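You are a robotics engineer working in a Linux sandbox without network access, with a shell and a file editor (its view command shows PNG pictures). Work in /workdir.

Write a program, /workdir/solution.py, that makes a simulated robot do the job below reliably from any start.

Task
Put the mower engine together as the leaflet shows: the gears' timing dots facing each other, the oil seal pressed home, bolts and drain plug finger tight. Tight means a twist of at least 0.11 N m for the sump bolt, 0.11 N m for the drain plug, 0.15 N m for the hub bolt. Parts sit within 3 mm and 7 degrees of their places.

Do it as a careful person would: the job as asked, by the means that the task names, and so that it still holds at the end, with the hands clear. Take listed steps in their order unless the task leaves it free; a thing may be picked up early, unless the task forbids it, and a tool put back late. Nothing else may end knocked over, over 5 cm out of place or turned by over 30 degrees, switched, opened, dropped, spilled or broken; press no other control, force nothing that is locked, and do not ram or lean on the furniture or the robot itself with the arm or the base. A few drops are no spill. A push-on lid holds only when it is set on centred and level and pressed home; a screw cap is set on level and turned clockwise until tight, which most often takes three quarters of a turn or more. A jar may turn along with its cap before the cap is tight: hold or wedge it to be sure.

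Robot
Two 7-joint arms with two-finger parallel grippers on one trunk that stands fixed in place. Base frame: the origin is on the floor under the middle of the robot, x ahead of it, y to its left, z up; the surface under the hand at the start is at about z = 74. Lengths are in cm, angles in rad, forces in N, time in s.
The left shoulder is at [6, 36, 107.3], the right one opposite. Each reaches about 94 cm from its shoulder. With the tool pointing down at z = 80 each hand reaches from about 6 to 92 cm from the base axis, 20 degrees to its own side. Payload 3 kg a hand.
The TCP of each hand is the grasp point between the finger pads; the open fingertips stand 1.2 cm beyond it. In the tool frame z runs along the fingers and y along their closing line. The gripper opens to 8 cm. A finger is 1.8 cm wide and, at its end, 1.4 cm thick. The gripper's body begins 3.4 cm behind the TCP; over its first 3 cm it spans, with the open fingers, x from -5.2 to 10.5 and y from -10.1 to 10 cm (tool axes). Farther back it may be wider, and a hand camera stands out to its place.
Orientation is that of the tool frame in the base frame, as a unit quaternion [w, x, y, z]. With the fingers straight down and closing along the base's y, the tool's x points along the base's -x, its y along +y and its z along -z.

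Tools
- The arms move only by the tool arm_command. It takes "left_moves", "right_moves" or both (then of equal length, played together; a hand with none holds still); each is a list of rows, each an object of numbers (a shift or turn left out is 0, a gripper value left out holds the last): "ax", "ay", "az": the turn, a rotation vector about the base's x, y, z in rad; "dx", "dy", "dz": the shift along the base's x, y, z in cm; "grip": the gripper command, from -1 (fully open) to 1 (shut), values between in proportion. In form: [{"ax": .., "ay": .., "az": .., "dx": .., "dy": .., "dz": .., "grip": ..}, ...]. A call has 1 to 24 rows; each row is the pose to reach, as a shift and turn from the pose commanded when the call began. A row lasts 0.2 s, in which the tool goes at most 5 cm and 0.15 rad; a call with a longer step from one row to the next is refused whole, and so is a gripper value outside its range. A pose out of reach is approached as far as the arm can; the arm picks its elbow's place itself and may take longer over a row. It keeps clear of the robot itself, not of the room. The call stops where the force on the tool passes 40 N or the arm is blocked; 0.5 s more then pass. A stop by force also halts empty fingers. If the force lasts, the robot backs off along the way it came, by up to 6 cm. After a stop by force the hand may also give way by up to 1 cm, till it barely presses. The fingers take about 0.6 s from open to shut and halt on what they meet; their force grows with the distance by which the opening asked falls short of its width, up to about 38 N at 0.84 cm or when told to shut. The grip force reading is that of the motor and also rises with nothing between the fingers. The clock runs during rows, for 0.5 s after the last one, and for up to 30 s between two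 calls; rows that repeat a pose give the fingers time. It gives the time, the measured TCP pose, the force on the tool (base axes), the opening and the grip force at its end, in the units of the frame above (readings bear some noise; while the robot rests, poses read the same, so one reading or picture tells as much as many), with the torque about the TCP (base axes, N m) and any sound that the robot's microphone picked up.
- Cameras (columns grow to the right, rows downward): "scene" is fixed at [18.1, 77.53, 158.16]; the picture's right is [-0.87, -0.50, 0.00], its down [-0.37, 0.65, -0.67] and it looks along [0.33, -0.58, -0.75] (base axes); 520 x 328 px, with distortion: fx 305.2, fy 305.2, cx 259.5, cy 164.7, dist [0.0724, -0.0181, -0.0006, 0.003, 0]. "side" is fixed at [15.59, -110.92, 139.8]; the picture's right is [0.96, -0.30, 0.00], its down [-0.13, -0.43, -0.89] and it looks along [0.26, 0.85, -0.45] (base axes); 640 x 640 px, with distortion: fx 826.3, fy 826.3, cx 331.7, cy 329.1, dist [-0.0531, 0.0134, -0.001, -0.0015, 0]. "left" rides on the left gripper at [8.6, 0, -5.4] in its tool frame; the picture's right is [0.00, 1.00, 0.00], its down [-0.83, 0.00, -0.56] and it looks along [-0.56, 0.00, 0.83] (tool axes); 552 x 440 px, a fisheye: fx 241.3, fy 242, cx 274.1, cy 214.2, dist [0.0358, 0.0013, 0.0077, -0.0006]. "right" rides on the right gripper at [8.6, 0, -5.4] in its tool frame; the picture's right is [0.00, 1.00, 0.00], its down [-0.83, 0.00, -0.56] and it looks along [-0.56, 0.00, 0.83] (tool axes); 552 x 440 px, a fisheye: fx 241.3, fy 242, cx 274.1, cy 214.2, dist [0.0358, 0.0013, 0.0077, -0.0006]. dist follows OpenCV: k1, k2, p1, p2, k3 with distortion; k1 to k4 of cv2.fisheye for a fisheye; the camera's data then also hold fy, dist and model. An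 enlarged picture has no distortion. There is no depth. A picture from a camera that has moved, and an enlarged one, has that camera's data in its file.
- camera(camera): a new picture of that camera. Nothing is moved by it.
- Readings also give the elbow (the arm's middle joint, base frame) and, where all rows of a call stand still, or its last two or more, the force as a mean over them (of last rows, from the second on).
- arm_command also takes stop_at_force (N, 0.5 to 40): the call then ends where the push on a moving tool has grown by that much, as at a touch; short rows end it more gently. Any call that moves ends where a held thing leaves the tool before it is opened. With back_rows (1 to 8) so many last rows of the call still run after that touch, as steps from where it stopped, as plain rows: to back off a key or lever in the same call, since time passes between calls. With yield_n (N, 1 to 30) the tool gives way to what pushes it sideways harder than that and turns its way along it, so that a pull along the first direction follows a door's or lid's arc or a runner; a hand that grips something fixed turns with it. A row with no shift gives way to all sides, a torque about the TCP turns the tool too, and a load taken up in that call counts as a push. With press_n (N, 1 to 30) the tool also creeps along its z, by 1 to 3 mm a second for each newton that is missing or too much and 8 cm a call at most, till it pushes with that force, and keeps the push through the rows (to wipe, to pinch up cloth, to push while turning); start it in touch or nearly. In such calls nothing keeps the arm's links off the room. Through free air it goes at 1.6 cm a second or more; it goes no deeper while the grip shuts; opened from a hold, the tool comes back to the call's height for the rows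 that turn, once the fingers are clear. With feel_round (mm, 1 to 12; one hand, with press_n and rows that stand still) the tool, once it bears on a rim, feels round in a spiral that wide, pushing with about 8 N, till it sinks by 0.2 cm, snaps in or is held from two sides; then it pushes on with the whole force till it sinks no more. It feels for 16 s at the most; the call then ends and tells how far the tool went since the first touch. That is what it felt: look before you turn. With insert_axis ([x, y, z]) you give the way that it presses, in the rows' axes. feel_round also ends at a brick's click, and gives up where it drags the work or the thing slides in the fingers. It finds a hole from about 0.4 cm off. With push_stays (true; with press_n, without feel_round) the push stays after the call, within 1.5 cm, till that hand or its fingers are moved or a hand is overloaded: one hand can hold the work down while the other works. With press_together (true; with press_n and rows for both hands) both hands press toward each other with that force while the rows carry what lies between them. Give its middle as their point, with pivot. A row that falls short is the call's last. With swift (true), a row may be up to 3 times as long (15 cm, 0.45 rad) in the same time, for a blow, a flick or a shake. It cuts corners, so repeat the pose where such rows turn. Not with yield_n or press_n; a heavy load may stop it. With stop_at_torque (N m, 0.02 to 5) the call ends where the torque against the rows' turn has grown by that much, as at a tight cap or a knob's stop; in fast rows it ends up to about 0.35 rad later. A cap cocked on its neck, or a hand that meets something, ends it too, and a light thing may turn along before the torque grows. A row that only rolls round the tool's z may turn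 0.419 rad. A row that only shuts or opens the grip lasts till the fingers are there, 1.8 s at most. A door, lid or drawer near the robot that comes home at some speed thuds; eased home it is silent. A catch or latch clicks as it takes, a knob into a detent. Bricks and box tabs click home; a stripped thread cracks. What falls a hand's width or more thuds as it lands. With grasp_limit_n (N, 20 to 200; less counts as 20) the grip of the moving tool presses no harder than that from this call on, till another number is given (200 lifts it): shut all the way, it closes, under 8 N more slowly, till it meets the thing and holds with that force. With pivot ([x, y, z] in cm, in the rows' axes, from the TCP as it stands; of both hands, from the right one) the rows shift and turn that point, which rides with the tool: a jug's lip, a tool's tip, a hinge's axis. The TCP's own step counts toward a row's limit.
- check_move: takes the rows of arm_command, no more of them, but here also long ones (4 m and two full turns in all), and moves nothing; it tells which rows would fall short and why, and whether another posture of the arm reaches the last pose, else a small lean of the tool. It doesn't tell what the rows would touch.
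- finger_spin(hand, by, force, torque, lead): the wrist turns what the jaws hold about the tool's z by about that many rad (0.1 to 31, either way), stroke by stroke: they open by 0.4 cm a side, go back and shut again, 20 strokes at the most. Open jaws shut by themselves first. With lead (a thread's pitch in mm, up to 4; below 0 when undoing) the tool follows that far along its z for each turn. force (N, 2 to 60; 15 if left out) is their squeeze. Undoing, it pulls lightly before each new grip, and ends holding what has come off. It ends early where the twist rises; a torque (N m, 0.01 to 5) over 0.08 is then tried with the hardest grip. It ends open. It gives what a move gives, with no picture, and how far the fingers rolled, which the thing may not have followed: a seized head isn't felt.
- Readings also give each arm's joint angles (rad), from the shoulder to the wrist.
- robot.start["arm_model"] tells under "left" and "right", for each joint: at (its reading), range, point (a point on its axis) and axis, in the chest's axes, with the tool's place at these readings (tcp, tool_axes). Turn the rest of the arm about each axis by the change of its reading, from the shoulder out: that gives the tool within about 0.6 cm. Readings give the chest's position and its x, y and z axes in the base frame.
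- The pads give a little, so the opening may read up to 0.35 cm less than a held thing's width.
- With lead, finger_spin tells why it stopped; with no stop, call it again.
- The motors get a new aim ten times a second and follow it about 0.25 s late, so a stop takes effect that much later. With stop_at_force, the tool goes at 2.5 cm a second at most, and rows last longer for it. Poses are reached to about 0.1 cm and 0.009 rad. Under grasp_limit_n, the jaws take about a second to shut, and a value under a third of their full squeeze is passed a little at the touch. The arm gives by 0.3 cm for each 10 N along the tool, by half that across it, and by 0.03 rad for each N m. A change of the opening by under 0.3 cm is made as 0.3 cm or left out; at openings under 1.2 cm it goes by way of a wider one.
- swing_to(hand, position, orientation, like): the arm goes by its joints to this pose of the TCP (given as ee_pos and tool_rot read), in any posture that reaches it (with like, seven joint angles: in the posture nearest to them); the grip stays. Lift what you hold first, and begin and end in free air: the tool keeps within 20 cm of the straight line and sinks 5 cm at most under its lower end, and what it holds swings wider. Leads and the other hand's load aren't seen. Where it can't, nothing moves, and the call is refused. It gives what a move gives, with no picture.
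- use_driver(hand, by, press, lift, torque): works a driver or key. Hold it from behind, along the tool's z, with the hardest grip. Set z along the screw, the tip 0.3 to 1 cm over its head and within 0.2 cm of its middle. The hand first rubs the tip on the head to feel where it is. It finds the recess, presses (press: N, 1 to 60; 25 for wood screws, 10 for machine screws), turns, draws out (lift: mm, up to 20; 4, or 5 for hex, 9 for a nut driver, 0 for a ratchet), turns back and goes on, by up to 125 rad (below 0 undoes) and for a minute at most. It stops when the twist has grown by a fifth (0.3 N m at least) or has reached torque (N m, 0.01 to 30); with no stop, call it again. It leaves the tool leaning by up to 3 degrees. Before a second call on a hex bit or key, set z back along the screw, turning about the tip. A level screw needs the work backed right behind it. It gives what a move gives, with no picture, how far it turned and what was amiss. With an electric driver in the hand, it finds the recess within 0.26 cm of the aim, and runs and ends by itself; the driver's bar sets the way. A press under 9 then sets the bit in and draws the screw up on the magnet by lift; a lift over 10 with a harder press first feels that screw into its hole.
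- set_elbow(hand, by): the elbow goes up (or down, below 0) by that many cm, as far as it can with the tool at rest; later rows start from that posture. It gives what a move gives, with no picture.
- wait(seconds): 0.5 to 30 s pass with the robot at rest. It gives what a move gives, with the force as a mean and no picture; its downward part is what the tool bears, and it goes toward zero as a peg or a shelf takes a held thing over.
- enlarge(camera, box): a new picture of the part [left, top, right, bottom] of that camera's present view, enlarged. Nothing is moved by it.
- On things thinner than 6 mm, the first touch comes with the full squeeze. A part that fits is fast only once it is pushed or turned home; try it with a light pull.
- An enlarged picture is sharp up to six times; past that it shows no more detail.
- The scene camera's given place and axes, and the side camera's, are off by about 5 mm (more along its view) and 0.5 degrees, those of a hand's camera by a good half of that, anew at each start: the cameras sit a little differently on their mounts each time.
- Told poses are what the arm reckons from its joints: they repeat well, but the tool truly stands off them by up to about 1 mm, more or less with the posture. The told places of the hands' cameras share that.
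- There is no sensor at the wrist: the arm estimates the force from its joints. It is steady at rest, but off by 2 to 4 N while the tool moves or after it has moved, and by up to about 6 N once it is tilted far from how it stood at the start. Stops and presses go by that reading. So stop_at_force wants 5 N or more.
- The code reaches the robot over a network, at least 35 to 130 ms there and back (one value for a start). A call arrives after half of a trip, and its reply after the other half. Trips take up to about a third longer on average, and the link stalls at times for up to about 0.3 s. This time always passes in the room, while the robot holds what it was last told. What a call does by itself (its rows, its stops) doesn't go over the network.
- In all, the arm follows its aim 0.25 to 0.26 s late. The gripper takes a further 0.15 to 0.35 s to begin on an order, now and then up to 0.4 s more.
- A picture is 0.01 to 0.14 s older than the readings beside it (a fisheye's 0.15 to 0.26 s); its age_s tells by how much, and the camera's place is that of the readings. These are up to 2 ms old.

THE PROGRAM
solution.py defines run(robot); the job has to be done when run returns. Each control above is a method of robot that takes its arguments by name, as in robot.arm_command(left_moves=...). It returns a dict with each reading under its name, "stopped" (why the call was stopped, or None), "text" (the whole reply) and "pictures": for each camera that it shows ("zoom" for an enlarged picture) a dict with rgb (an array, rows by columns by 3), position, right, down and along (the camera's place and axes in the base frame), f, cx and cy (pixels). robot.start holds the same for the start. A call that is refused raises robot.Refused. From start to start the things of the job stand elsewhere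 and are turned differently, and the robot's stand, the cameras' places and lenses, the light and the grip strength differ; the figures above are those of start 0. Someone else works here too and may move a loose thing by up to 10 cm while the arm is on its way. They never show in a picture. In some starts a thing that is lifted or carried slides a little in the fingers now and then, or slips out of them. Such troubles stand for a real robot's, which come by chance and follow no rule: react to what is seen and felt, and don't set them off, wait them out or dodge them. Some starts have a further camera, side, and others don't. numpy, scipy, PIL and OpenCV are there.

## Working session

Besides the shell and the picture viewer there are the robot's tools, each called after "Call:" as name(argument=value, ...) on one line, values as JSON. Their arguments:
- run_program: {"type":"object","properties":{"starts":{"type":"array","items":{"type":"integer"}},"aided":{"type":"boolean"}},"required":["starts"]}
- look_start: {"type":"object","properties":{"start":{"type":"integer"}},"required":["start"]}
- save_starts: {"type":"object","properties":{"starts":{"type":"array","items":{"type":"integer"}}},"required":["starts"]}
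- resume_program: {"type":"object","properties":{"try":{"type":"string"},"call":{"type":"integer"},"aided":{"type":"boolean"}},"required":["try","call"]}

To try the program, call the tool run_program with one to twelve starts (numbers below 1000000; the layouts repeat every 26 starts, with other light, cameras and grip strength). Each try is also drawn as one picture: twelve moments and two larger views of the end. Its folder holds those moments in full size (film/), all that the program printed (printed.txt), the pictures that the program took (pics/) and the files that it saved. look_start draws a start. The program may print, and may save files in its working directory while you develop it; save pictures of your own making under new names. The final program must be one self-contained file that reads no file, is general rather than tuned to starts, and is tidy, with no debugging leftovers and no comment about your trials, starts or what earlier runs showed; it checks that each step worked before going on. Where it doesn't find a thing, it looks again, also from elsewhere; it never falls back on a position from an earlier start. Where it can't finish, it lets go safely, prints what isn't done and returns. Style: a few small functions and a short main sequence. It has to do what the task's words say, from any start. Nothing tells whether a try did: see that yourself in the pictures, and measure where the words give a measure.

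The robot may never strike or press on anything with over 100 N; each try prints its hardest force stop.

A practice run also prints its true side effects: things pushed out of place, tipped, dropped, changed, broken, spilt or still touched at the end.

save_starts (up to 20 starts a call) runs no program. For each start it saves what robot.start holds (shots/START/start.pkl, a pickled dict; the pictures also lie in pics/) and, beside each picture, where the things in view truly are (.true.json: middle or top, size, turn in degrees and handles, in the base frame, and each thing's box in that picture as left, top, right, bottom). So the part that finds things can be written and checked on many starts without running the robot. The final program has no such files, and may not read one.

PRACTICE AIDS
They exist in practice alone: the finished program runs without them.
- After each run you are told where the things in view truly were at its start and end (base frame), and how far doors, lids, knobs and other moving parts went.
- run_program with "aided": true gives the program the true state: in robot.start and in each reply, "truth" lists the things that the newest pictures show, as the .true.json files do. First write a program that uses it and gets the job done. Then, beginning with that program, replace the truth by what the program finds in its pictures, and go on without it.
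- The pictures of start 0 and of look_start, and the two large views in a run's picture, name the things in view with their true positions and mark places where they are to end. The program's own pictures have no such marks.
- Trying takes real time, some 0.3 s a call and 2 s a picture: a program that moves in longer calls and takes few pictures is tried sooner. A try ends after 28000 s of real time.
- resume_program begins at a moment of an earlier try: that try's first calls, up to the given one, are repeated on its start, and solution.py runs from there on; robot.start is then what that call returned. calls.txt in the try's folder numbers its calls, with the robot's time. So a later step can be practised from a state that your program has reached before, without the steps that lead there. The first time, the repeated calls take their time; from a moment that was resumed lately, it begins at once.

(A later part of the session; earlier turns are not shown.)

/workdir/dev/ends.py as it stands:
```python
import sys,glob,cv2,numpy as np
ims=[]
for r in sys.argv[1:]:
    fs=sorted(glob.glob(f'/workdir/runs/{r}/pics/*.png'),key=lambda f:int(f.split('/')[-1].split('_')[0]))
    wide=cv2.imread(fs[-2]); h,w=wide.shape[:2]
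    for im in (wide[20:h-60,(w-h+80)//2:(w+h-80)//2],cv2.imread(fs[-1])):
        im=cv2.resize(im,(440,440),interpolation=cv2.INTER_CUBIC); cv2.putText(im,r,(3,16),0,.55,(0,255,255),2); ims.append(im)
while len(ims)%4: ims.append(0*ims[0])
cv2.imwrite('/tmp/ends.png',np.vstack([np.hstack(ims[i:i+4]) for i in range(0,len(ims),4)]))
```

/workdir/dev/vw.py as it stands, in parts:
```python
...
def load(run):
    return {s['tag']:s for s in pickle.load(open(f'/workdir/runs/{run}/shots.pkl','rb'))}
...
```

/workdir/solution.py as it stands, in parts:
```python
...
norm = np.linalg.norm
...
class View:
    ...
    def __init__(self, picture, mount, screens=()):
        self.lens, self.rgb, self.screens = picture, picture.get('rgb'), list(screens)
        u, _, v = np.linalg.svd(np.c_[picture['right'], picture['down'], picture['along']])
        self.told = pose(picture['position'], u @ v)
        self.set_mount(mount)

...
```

View /tmp/ends.png

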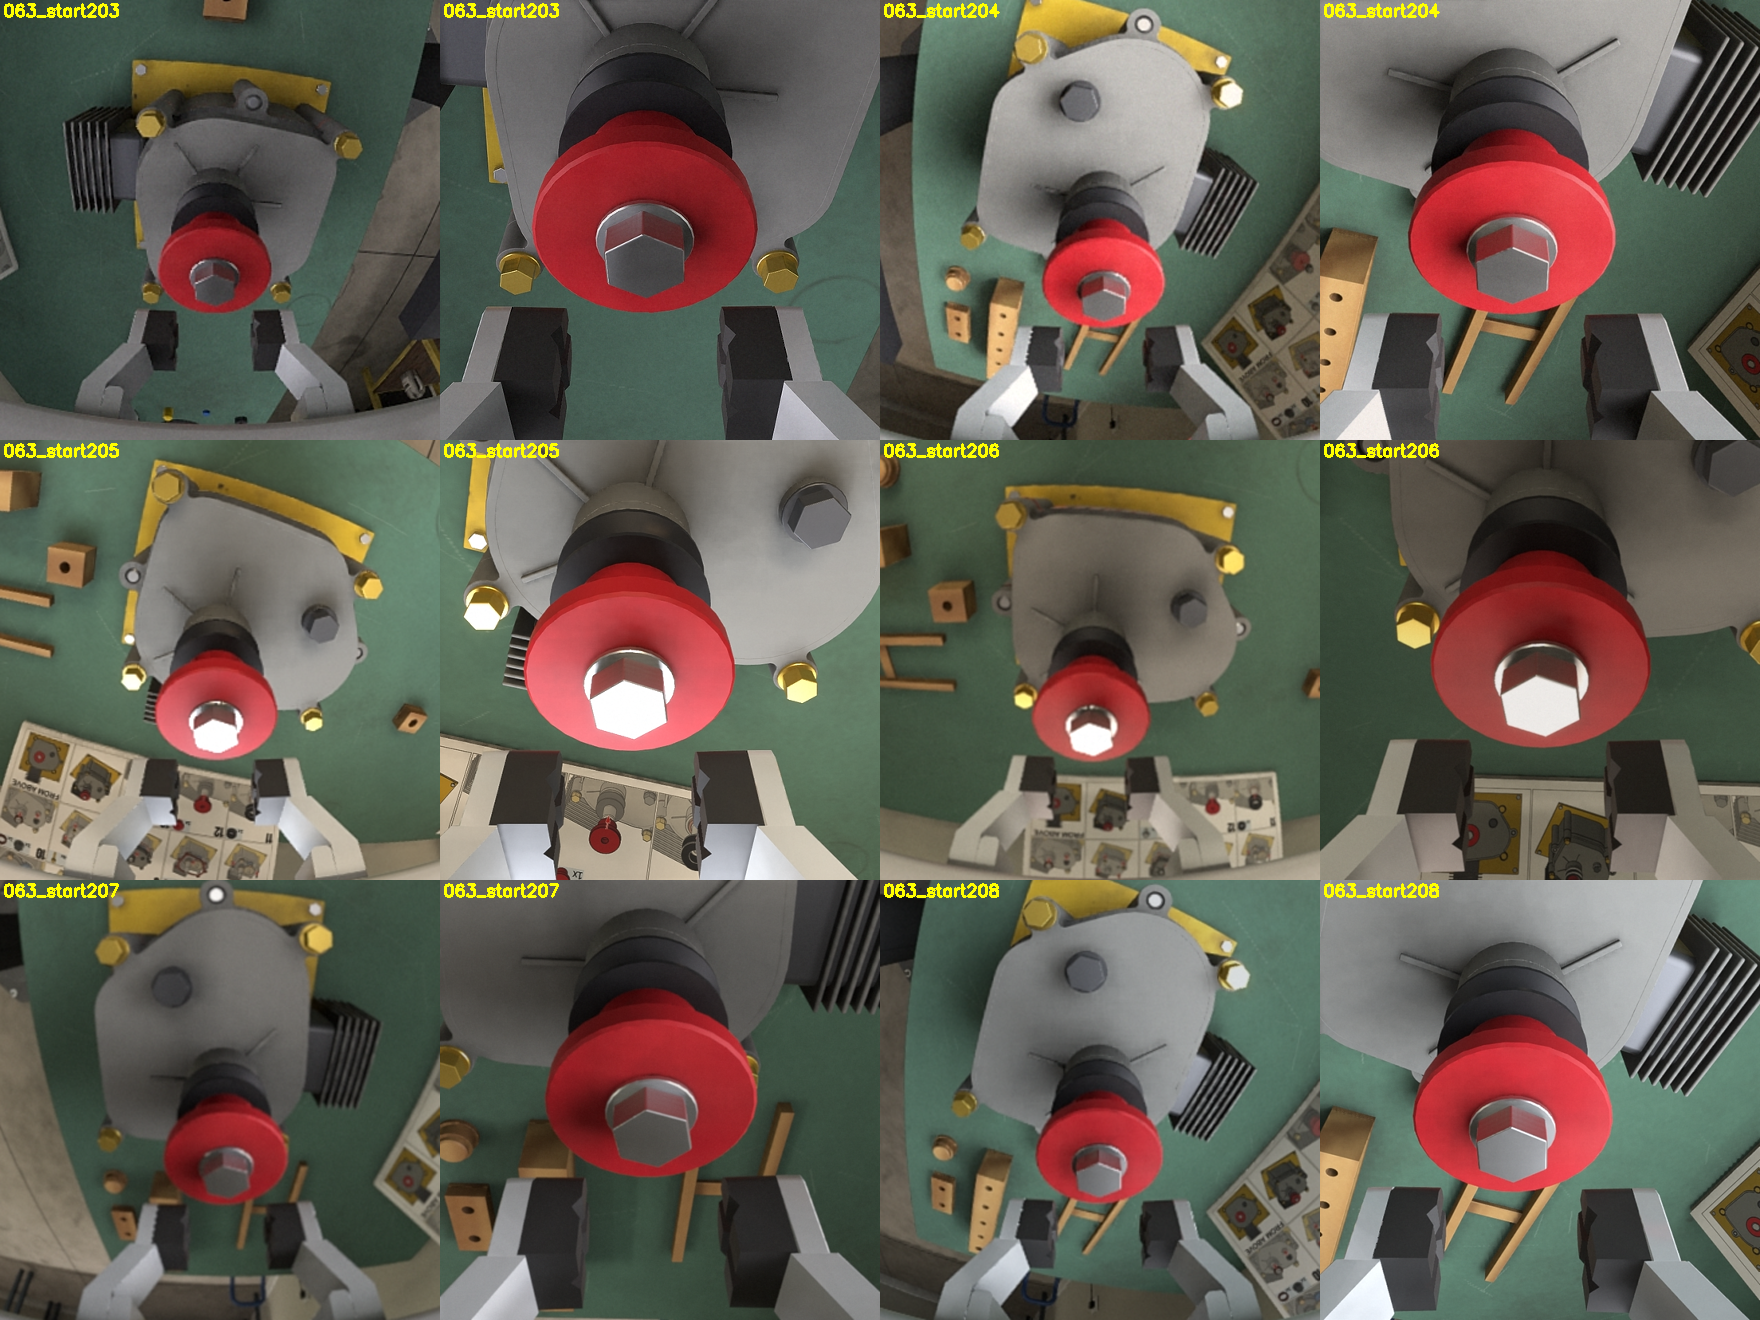

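View /workdir/runs/063_start203/film.png

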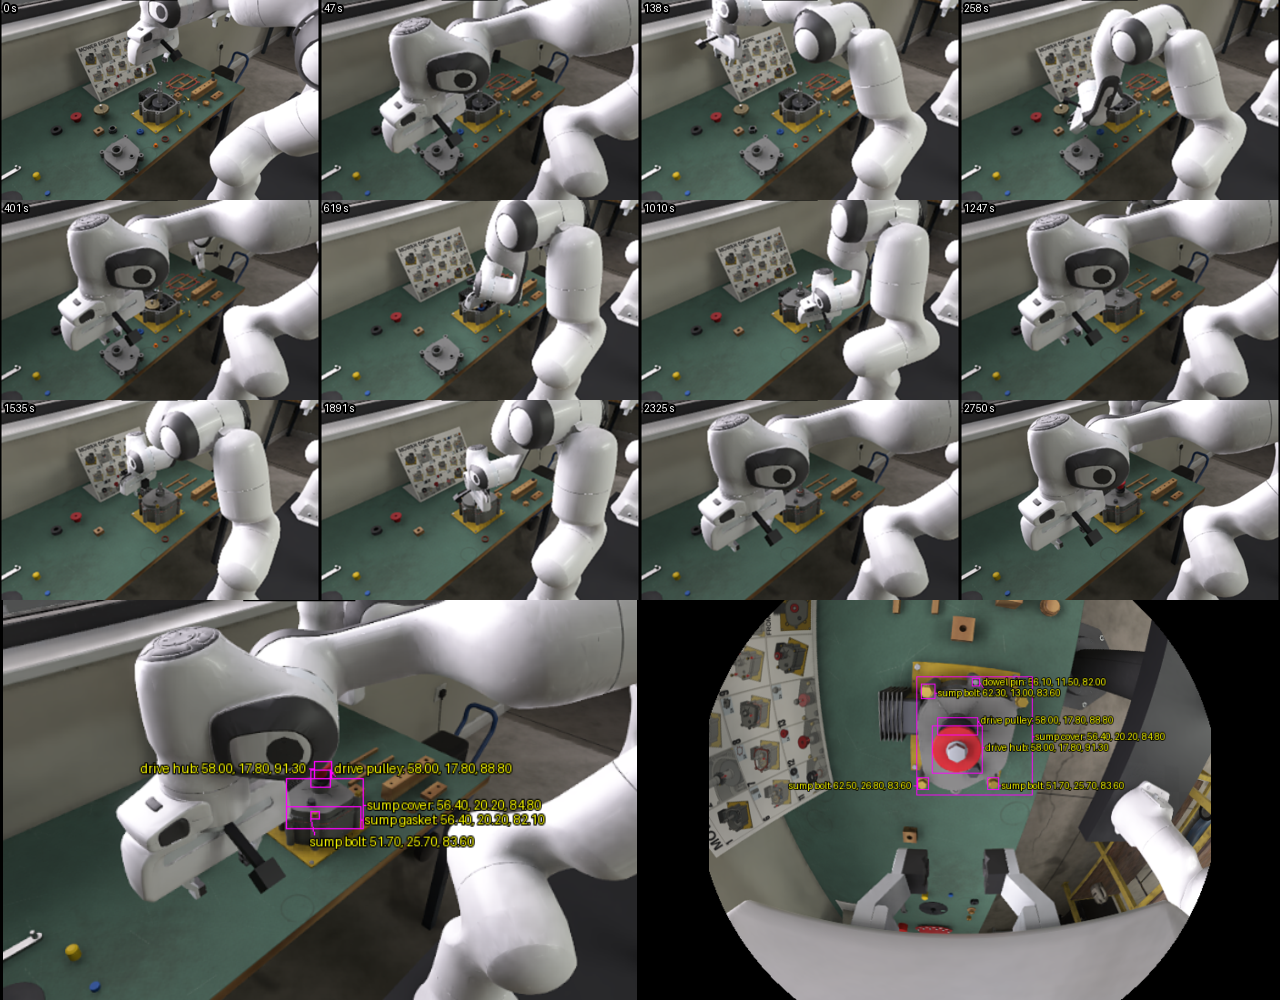

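Call:
run_program(starts=[209,210,211,212])

```text
start 209: the program ran to its end; ended at 2827 s after 1343 calls; force stops 0; side effects: none; picture: runs/064_start209/film.png
truly, at the start (base frame, cm): crank gear middle [79.4, 26.9, 75.1], turned 50.0 degrees; camshaft middle [66.1, 34.8, 78.0], turned -52.0 degrees; governor gear middle [49.5, 0.9, 75.1], turned 108.0 degrees; governor spool middle [66.7, -7.6, 74.7], turned -45.0 degrees; oil strainer middle [73.9, -20.1, 75.5], turned 140.0 degrees; thrust washer middle [39.5, -38.5, 75.5], turned -90.0 degrees; dowel pin middle [41.4, -13.2, 75.2], turned 121.0 degrees; dowel pin middle [64.3, -62.5, 75.2], turned 97.0 degrees; sump gasket middle [61.1, -43.8, 75.3], turned -90.0 degrees; sump cover middle [47.7, 18.8, 76.6], turned 68.0 degrees; drive pulley middle [75.8, 14.9, 74.9], turned 33.0 degrees; drive hub middle [65.2, 5.6, 75.6], turned 88.0 degrees; oil seal middle [73.2, -14.1, 74.4], turned -114.0 degrees; sump bolt middle [39.8, -22.8, 74.7], turned -154.0 degrees; sump bolt middle [46.2, -59.6, 74.6], turned -152.0 degrees; sump bolt middle [54.8, -56.3, 74.6], turned -49.0 degrees
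truly, at the end (base frame, cm): crank gear middle [53.0, -17.2, 82.1], turned -90.0 degrees; camshaft middle [53.0, -11.8, 80.4], turned -89.0 degrees; governor gear middle [48.0, -13.2, 82.1], turned 132.0 degrees; governor spool middle [48.0, -13.1, 83.8], turned -149.0 degrees; oil strainer middle [47.6, -19.6, 81.3], turned -55.0 degrees; thrust washer middle [53.0, -17.2, 83.3], turned 151.0 degrees; dowel pin middle [52.1, -6.1, 82.0], turned 60.0 degrees; dowel pin middle [51.0, -23.5, 82.0], turned 112.0 degrees; sump gasket middle [51.4, -14.8, 82.1], turned -90.0 degrees; sump cover middle [51.4, -14.8, 84.8], turned -90.0 degrees; drive pulley middle [53.0, -17.2, 88.8], turned 123.0 degrees; drive hub middle [53.0, -17.2, 91.3], turned 178.0 degrees; oil seal middle [53.0, -17.2, 87.3], turned -104.0 degrees; sump bolt middle [44.9, -22.1, 83.6], turned -120.0 degrees; sump bolt middle [46.7, -9.3, 83.6], turned 40.0 degrees; sump bolt middle [57.3, -22.0, 83.6], turned -71.0 degrees
Done: the engine is together.

start 210: the program ran to its end; ended at 3808 s after 1838 calls; force stops 0; side effects: none; picture: runs/064_start210/film.png
truly, at the start (base frame, cm): crank gear middle [77.1, 36.3, 75.1], turned -41.0 degrees; camshaft middle [67.0, 34.6, 78.0], turned 89.0 degrees; governor gear middle [43.3, 15.1, 75.1], turned 91.0 degrees; governor spool middle [76.8, 7.3, 74.7], turned 136.0 degrees; oil strainer middle [61.8, -38.6, 75.5], turned -74.0 degrees; thrust washer middle [44.5, -13.5, 75.5], turned -90.0 degrees; dowel pin middle [41.8, 0.2, 75.2], turned -157.0 degrees; dowel pin middle [60.1, -32.7, 75.2], turned 67.0 degrees; sump gasket middle [66.1, -18.8, 75.3], turned -90.0 degrees; sump cover middle [50.3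, 33.7, 76.6], turned -99.0 degrees; drive pulley middle [78.5, 53.5, 74.9], turned -170.0 degrees; drive hub middle [66.9, 25.8, 75.6], turned -176.0 degrees; oil seal middle [71.8, 16.8, 74.4], turned -129.0 degrees; sump bolt middle [53.5, -5.2, 74.6], turned -175.0 degrees; sump bolt middle [73.6, 13.4, 75.0], turned -63.0 degrees; sump bolt middle [50.2, -9.7, 74.6], turned 120.0 degrees
truly, at the end (base frame, cm): crank gear middle [58.0, 7.8, 82.1], turned -91.0 degrees; camshaft middle [58.0, 13.2, 80.4], turned -89.0 degrees; governor gear middle [53.0, 11.9, 82.1], turned -49.0 degrees; governor spool middle [52.9, 11.9, 83.8], turned -89.0 degrees; oil strainer middle [52.6, 5.4, 81.3], turned 151.0 degrees; thrust washer middle [58.0, 7.8, 83.3], turned -19.0 degrees; dowel pin middle [57.1, 18.9, 82.0], turned -37.0 degrees; dowel pin middle [56.1, 1.5, 82.0], turned 156.0 degrees; sump gasket middle [56.4, 10.2, 82.1], turned -90.0 degrees; sump cover middle [56.4, 10.2, 84.8], turned -90.0 degrees; drive pulley middle [58.0, 7.8, 88.8], turned 43.0 degrees; drive hub middle [58.0, 7.8, 91.3], turned -161.0 degrees; oil seal middle [58.0, 7.9, 87.3], turned 176.0 degrees; sump bolt middle [62.3, 3.0, 83.6], turned -141.0 degrees; sump bolt middle [62.5, 16.8, 83.5], turned -19.0 degrees; sump bolt middle [51.7, 15.7, 83.6], turned 99.0 degrees
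Trouble: the governor gear slipped out.
Trouble: the sump bolt slipped out.
Trouble: the hand met something on its way down.
Trouble: the sump bolt slipped out.
Trouble: the hand met something on its way down.
Trouble: the pulley slipped out.
Trouble: the hub bolt slipped out.
Done: the engine is together.

start 211: the program ran to its end; ended at 2740 s after 1284 calls; force stops 0; side effects: none; picture: runs/064_start211/film.png
truly, at the start (base frame, cm): crank gear middle [80.4, 20.2, 75.1], turned -5.0 degrees; camshaft middle [75.0, 50.4, 78.0], turned 93.0 degrees; governor gear middle [73.8, 22.2, 75.1], turned -147.0 degrees; governor spool middle [41.7, 33.7, 74.7], turned 100.0 degrees; oil strainer middle [55.5, -2.5, 75.5], turned 83.0 degrees; thrust washer middle [44.5, -3.5, 75.5], turned -90.0 degrees; dowel pin middle [40.0, -6.6, 75.2], turned 166.0 degrees; dowel pin middle [52.1, -27.8, 75.2], turned 109.0 degrees; sump gasket middle [66.1, -8.8, 75.3], turned -90.0 degrees; sump cover middle [49.8, 53.9, 76.6], turned -91.0 degrees; drive pulley middle [86.9, 59.3, 74.9], turned 107.0 degrees; drive hub middle [61.0, 33.9, 75.6], turned -29.0 degrees; oil seal middle [44.9, -21.1, 74.4], turned -169.0 degrees; sump bolt middle [52.9, 5.4, 74.6], turned -51.0 degrees; sump bolt middle [42.6, 17.1, 74.6], turned -154.0 degrees; sump bolt middle [47.8, 6.7, 74.7], turned 119.0 degrees
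truly, at the end (base frame, cm): crank gear middle [58.0, 17.8, 82.1], turned -90.0 degrees; camshaft middle [58.0, 23.2, 80.4], turned -89.0 degrees; governor gear middle [53.0, 21.9, 82.1], turned 41.0 degrees; governor spool middle [53.0, 21.9, 83.8], turned -79.0 degrees; oil strainer middle [52.6, 15.4, 81.3], turned -55.0 degrees; thrust washer middle [58.0, 17.8, 83.3], turned 105.0 degrees; dowel pin middle [56.1, 11.5, 82.0], turned 92.0 degrees; dowel pin middle [57.1, 28.9, 82.0], turned 94.0 degrees; sump gasket middle [56.3, 20.2, 82.1], turned -90.0 degrees; sump cover middle [56.3, 20.2, 84.8], turned -90.0 degrees; drive pulley middle [58.0, 17.8, 88.8], turned -104.0 degrees; drive hub middle [58.0, 17.8, 91.3], turned -149.0 degrees; oil seal middle [58.0, 17.8, 87.3], turned -16.0 degrees; sump bolt middle [62.5, 26.8, 83.6], turned -16.0 degrees; sump bolt middle [51.7, 25.7, 83.6], turned 92.0 degrees; sump bolt middle [50.0, 12.9, 83.6], turned 43.0 degrees
Trouble: the sump bolt slipped out.
Done: the engine is together.

start 212: the program ran to its end; ended at 3378 s after 1536 calls; force stops 0; side effects: none; picture: runs/064_start212/film.png
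truly, at the start (base frame, cm): crank gear middle [51.7, 44.7, 75.1], turned 78.0 degrees; camshaft middle [72.6, 33.1, 78.0], turned -28.0 degrees; governor gear middle [33.3, 17.6, 75.1], turned 79.0 degrees; governor spool middle [40.0, 9.3, 74.7], turned -10.0 degrees; oil strainer middle [28.6, -17.6, 75.5], turned 60.0 degrees; thrust washer middle [29.5, -28.5, 75.5], turned -90.0 degrees; dowel pin middle [33.7, -18.7, 75.2], turned 170.0 degrees; dowel pin middle [37.3, -15.5, 75.8], turned -116.0 degrees; sump gasket middle [51.1, -33.8, 75.3], turned -90.0 degrees; sump cover middle [34.3, 31.9, 76.6], turned -8.0 degrees; drive pulley middle [64.6, 20.1, 74.9], turned 157.0 degrees; drive hub middle [30.4, 2.2, 75.6], turned -145.0 degrees; oil seal middle [58.9, -20.6, 74.4], turned 91.0 degrees; sump bolt middle [34.4, -24.1, 74.6], turned -105.0 degrees; sump bolt middle [32.6, -46.5, 74.6], turned -157.0 degrees; sump bolt middle [52.9, -16.7, 74.6], turned 108.0 degrees
truly, at the end (base frame, cm): crank gear middle [43.0, -7.2, 82.1], turned -91.0 degrees; camshaft middle [43.0, -1.8, 80.4], turned -89.0 degrees; governor gear middle [38.0, -3.1, 82.1], turned -93.0 degrees; oil strainer middle [37.6, -9.6, 81.3], turned 120.0 degrees; thrust washer middle [43.0, -7.2, 83.3], turned -150.0 degrees; dowel pin middle [42.1, 3.9, 82.0], turned 7.0 degrees; dowel pin middle [41.1, -13.5, 82.0], turned -72.0 degrees; sump gasket middle [41.4, -4.8, 82.1], turned -90.0 degrees; sump cover middle [41.3, -4.8, 84.8], turned -90.0 degrees; drive pulley middle [43.0, -7.2, 88.8], turned 82.0 degrees; drive hub middle [43.0, -7.2, 91.3], turned 65.0 degrees; oil seal middle [43.0, -7.2, 87.3], turned 135.0 degrees; sump bolt middle [36.7, 0.7, 83.6],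 turned 178.0 degrees; sump bolt middle [47.5, 1.8, 83.6], turned 26.0 degrees; sump bolt middle [35.0, -12.1, 83.6], turned -102.0 degrees; sump bolt middle [47.3, -12.0, 83.6], turned -77.0 degrees
Trouble: the crank gear slipped out.
Trouble: the washer slipped out.
Trouble: the sump bolt slipped out.
Trouble: the sump bolt slipped out.
Done: the engine is together.
```

```bash
cd /workdir && md5sum solution.py runs/063_start203/solution.py runs/064_start212/solution.py && python3 dev/ends.py 064_start2{09,10,11,12} && cat > dev/inner.py <<'EOF'
import glob,json,cv2,numpy as np
def pics(r): return sorted(glob.glob(f'/workdir/runs/{r}/pics/*_zoom.png'),key=lambda f:int(f.split('/')[-1].split('_')[0]))
def view(f,p):
    j=json.load(open(f[:-3]+'json')); d=np.array(p)-j['position']; z=d@j['along']
    if z<5 or np.linalg.norm(d)>45: return None
    F=j.get('f',j.get('fx')); u,v=j['cx']+F*(d@j['right'])/z,j['cy']+F*(d@j['down'])/z
    return u,v,F/z
def crop(im,u,v,s,half,label):
    k=440/(2*half*s); out=cv2.warpAffine(im,np.array([[k,0,220-k*u],[0,k,220-k*v]]),(440,440),flags=cv2.INTER_CUBIC)
    cv2.putText(out,label,(3,16),0,.55,(0,255,255),2); return out
ims=[]
for r,p in (('063_start204',(43,11.9,83)),('063_start205',(43,11.9,83)),('063_start207',(58,-8.1,83)),('064_start212',(38,-3.1,83))):
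    best=None
    for f in pics(r):
        w=view(f,p)
        if not w: continue
        im=cv2.imread(f); u,v,s=w; m=1.5*s
        if not(m<u<im.shape[1]-m and m<v<im.shape[0]-m): continue
        q=im[int(v-m):int(v+m),int(u-m):int(u+m)].astype(int)
        if (q[...,0]>1.5*q[...,2]+15).mean()>.15: best=(im,u,v,s,f)
    ims.append(crop(*best[:4],7,r+' '+best[4].split('/')[-1]))
r,p='063_start203',(55,23.6,85.8); c=[]
for f in pics(r)[-60:]:
    w=view(f,p)
    if w:
        im=cv2.imread(f); u,v,s=w; m=1.5*s
        if m<u<im.shape[1]-m and m<v<im.shape[0]-m: c.append(crop(im,u,v,s,4,r+' '+f.split('/')[-1]))
ims+=[c[i] for i in np.linspace(len(c)//3,len(c)-2,4).astype(int)]
cv2.imwrite('/tmp/inner.png',np.vstack([np.hstack(ims[i:i+4]) for i in range(0,len(ims),4)]))
EOF
timeout 120 python3 dev/inner.py; grep -nE "open\(|imwrite|imread|pickle|truth|np\.save|np\.load|print\(" solution.py; grep -n "^def tighten" -A32 solution.py; tail -45 solution.py
```

```text
44091ea2e0ccb813153d36f3177e91d8  solution.py
44091ea2e0ccb813153d36f3177e91d8  runs/063_start203/solution.py
44091ea2e0ccb813153d36f3177e91d8  runs/064_start212/solution.py
2375:            print(f'Trouble: {trouble}.')
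2417:        print('Done: the engine is together.')
2419:        print(f'Not done: {", ".join(to_do)} ({trouble}).')
2319:def tighten(scene, bolt):
2320-    """Run a bolt in by its head, stroke by stroke, till it is down and has withstood a firm twist more than once."""
2321-    fit, thread = FITS[bolt.kind], THREADS[bolt.kind]
2322-    home, opening = scene.level + thread.home, fit.width + 1
2323-    hand, tool, joints, sweep = scene.plan_upright(np.r_[bolt.place[:2], home + fit.tips], opening + .1, (120, 100, 60, 40))
2324-    tool = raised(tool, bolt.place[2] - home)
2325-    fly(scene, hand, tool, joints)
2326-    lower(scene, hand, raised(tool, 2.5), opening + .2)
2327-    tool = shifted(tool, sight_case(scene, hand, bolt.place + 3 * Z)[0])
2328-    hand.creep(tool, stride=.5)
2329-    grasp, sink, firm = inv(pose(bolt.place)) @ tool, thread.pitch * round(sweep / rad(60)) / 6, 0
2330-    for stroke in range(1, int((bolt.place[2] - home + .5) * 1.6 / sink)):
2331-        guard = {'stop_at_torque': .2} if bolt.place[2] < home + .2 else {}
2332-        angle = hand.stroke(pose(bolt.place) @ grasp, opening, sweep, **guard)
2333-        if hand.opening < fit.width - .5:
2334-            scene.things.remove(bolt)
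2335-            raise Trouble(f'the {bolt.kind} is not in its hole')
2336-        held = angle < sweep - .05 and any(hand.twist(opening, back) > thread.tight + .04 for back in (min(angle, .3), 0, 0))
2337-        firm += held
2338-        bolt.frame = raised(bolt.frame, max(home - bolt.place[2], -sink * angle / sweep))
2339-        if held and firm > 1 or stroke % 8 == 0:
2340-            hand.grip(opening + .2)
2341-            hand.move(raised(hand.tool, 2), stride=.7)
2342-            frame, share = gauge(scene, hand, bolt, .8)
2343-            bolt.frame = raised(frame, max(0, home - frame[2, 3])) if share > .35 else bolt.frame
2344-            if held and firm > 1 and bolt.place[2] < home + .1 * min(firm, 4):
2345-                return
2346-            hand.creep(raised(hand.tool, (pose(bolt.place) @ grasp)[2, 3] - hand.tool[2, 3]), stride=.5)
2347-    raise Trouble(f'the {bolt.kind} does not get tight')
2348-
2349-
2350-def withdraw(scene):
2351-    """Put back whatever is held, and lift the hands clear."""
    raise reason


# ----------------------------------------------------------------------------------------- main

def set_up(scene):
    """Find the engine, correct the cameras by it and find the parts."""
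    scene.place_engine(find_case(scene))
    bench, views = calibrate(scene)
    scene.place_engine(bench)
    take_stock(scene, views)


def advance(scene, kind):
    """Do the next thing that the parts of a kind need."""
    if scene.seats(kind):
        install(scene, kind)
    else:
        thing = scene.unfastened(kind)[0]
        (tighten if kind in THREADED else press_seal)(scene, thing)
        thing.fast = True


def assemble(scene, kind):
    scene.task = kind
    while scene.seats(kind) or scene.unfastened(kind):
        persist(advance, scene, kind)
    for dowel in scene.fitted('dowel') if kind == 'sump bolt' else []:
        with contextlib.suppress(Trouble):
            reseat_dowel(scene, dowel)


def run(robot):
    readings = dict(robot.start)
    scene, to_do = Scene([Hand(robot, name, readings) for name in ('left', 'right')]), list(FITS)
    try:
        persist(set_up, scene)
        while to_do:
            assemble(scene, to_do[0])
            to_do.pop(0)
        print('Done: the engine is together.')
    except MISHAPS as trouble:
        print(f'Not done: {", ".join(to_do)} ({trouble}).')
    with contextlib.suppress(*MISHAPS):
        withdraw(scene)
```

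View /tmp/ends.png

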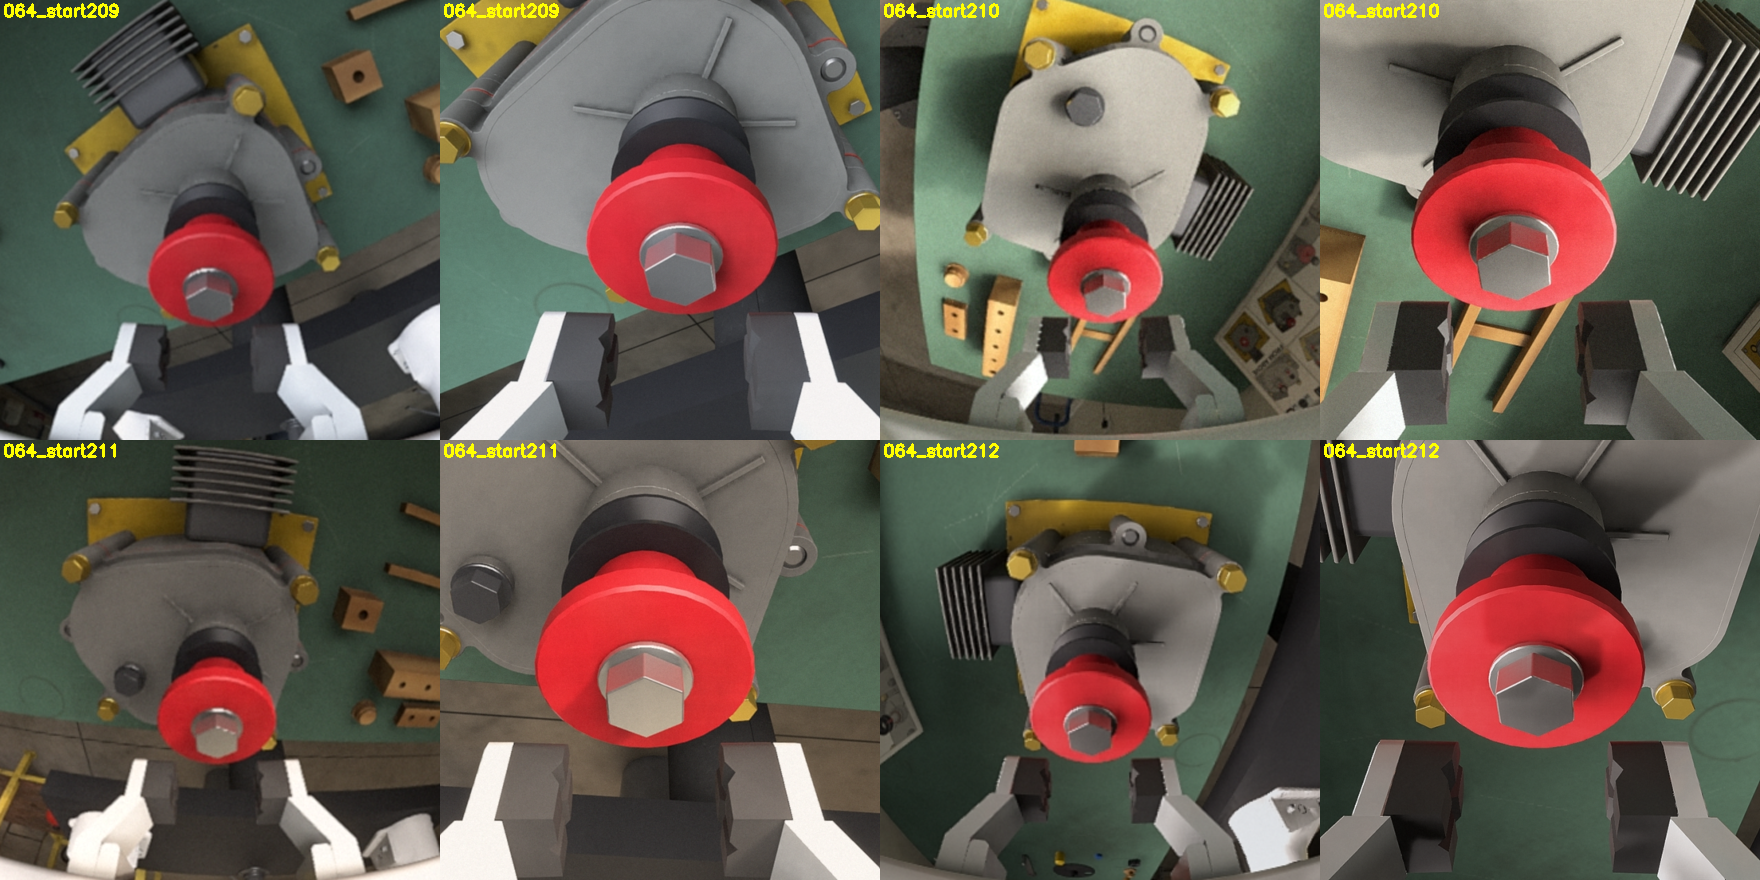

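View /tmp/inner.png

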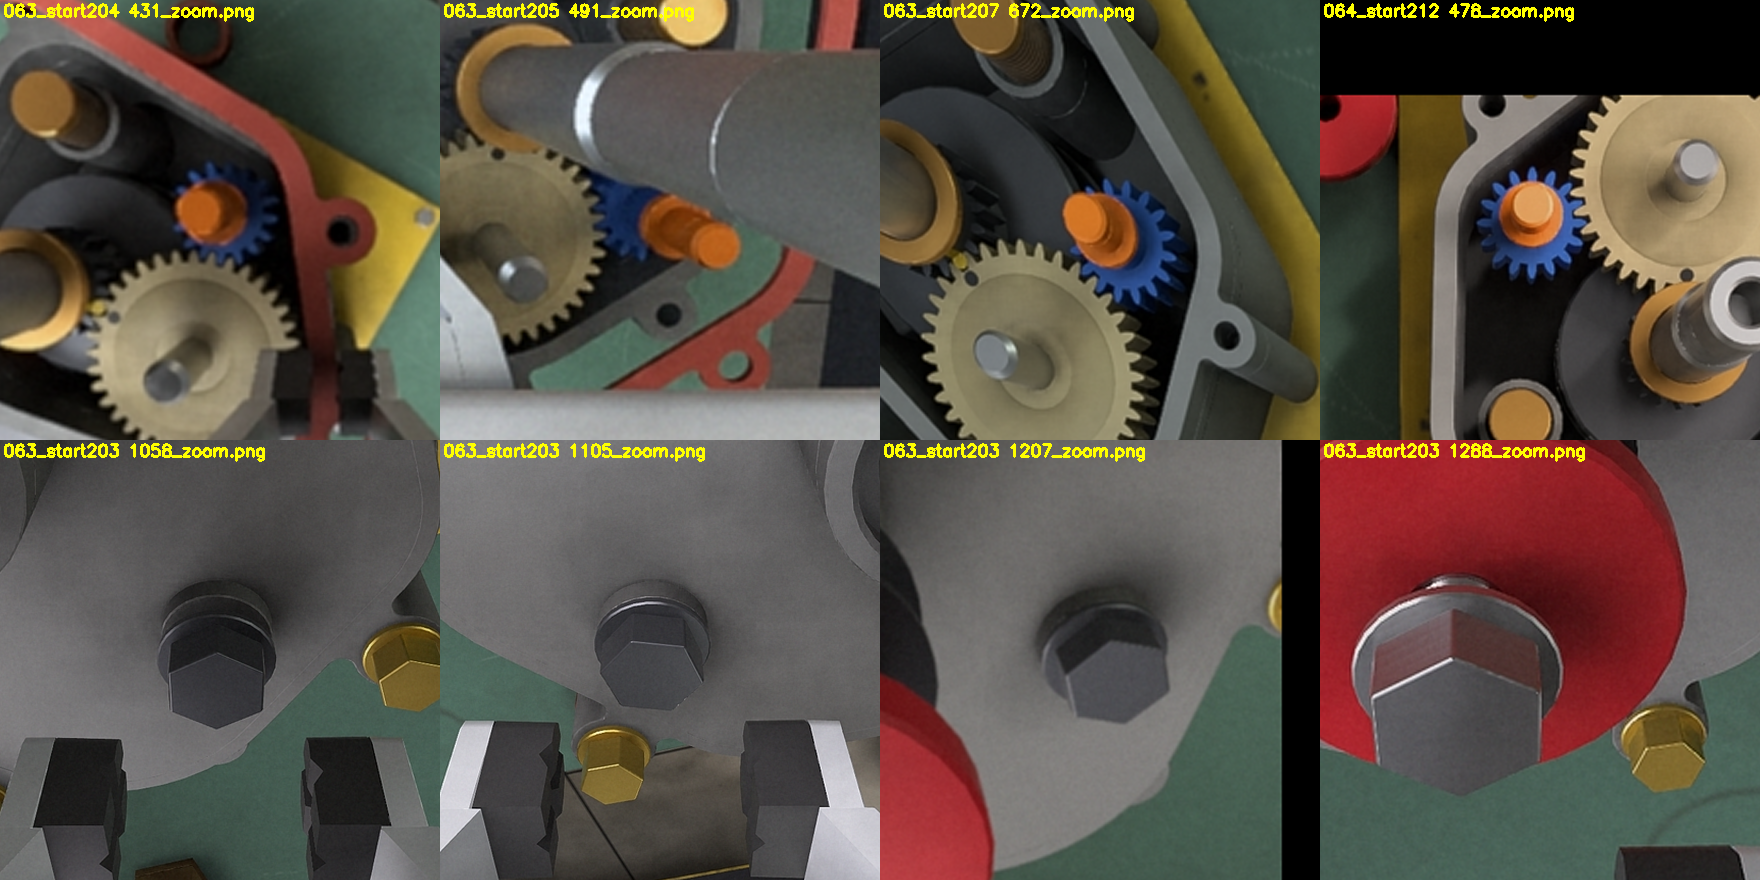

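```bash
cd /workdir && sed '/^ims=\[\]/,$d' dev/inner.py > dev/plugs.py && cat >> dev/plugs.py <<'EOF'
ims=[]
for r,p in (('064_start209',(50,-11.4,85.8)),('064_start212',(40,-1.4,85.8))):
    c=[]
    for f in pics(r)[-45:]:
        w=view(f,p)
        if w:
            im=cv2.imread(f); u,v,s=w; m=1.5*s
            if m<u<im.shape[1]-m and m<v<im.shape[0]-m:
                q=im[int(v),int(u)].astype(int)
                if q[2]<1.5*q[0]+15: c.append(crop(im,u,v,s,4,r+' '+f.split('/')[-1]))
    ims+=[c[i] for i in np.linspace(0,len(c)-1,4).astype(int)]
cv2.imwrite('/tmp/plugs.png',np.vstack([np.hstack(ims[i:i+4]) for i in range(0,len(ims),4)]))
EOF
timeout 60 python3 dev/plugs.py
```

```text
(no output)
```

View /tmp/plugs.png

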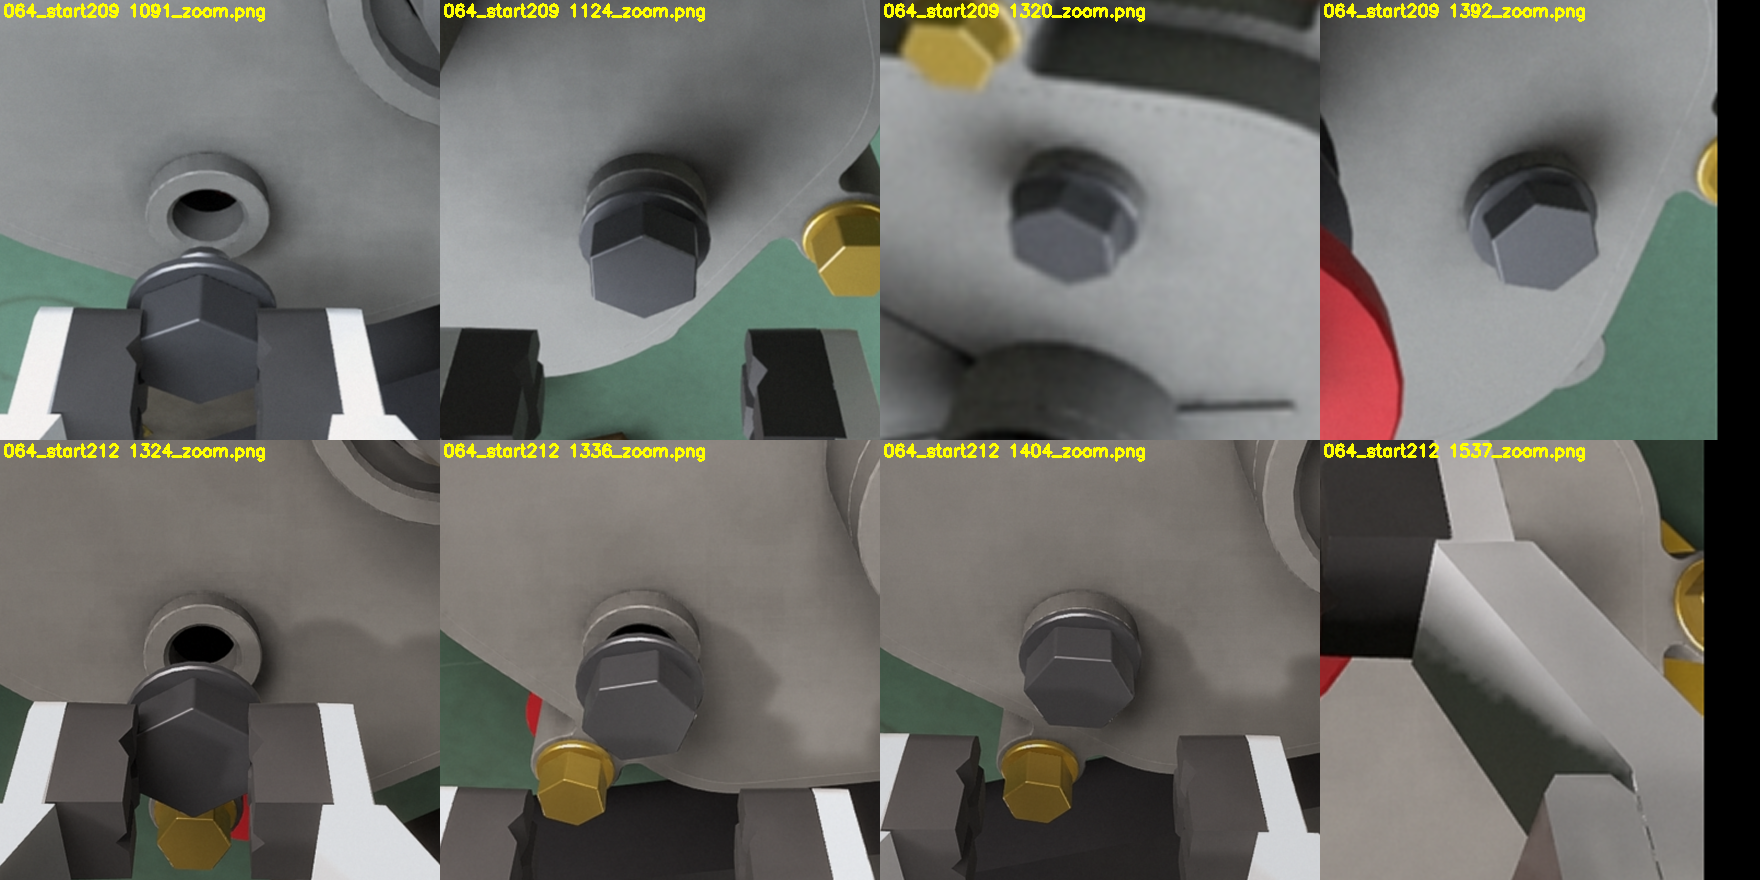

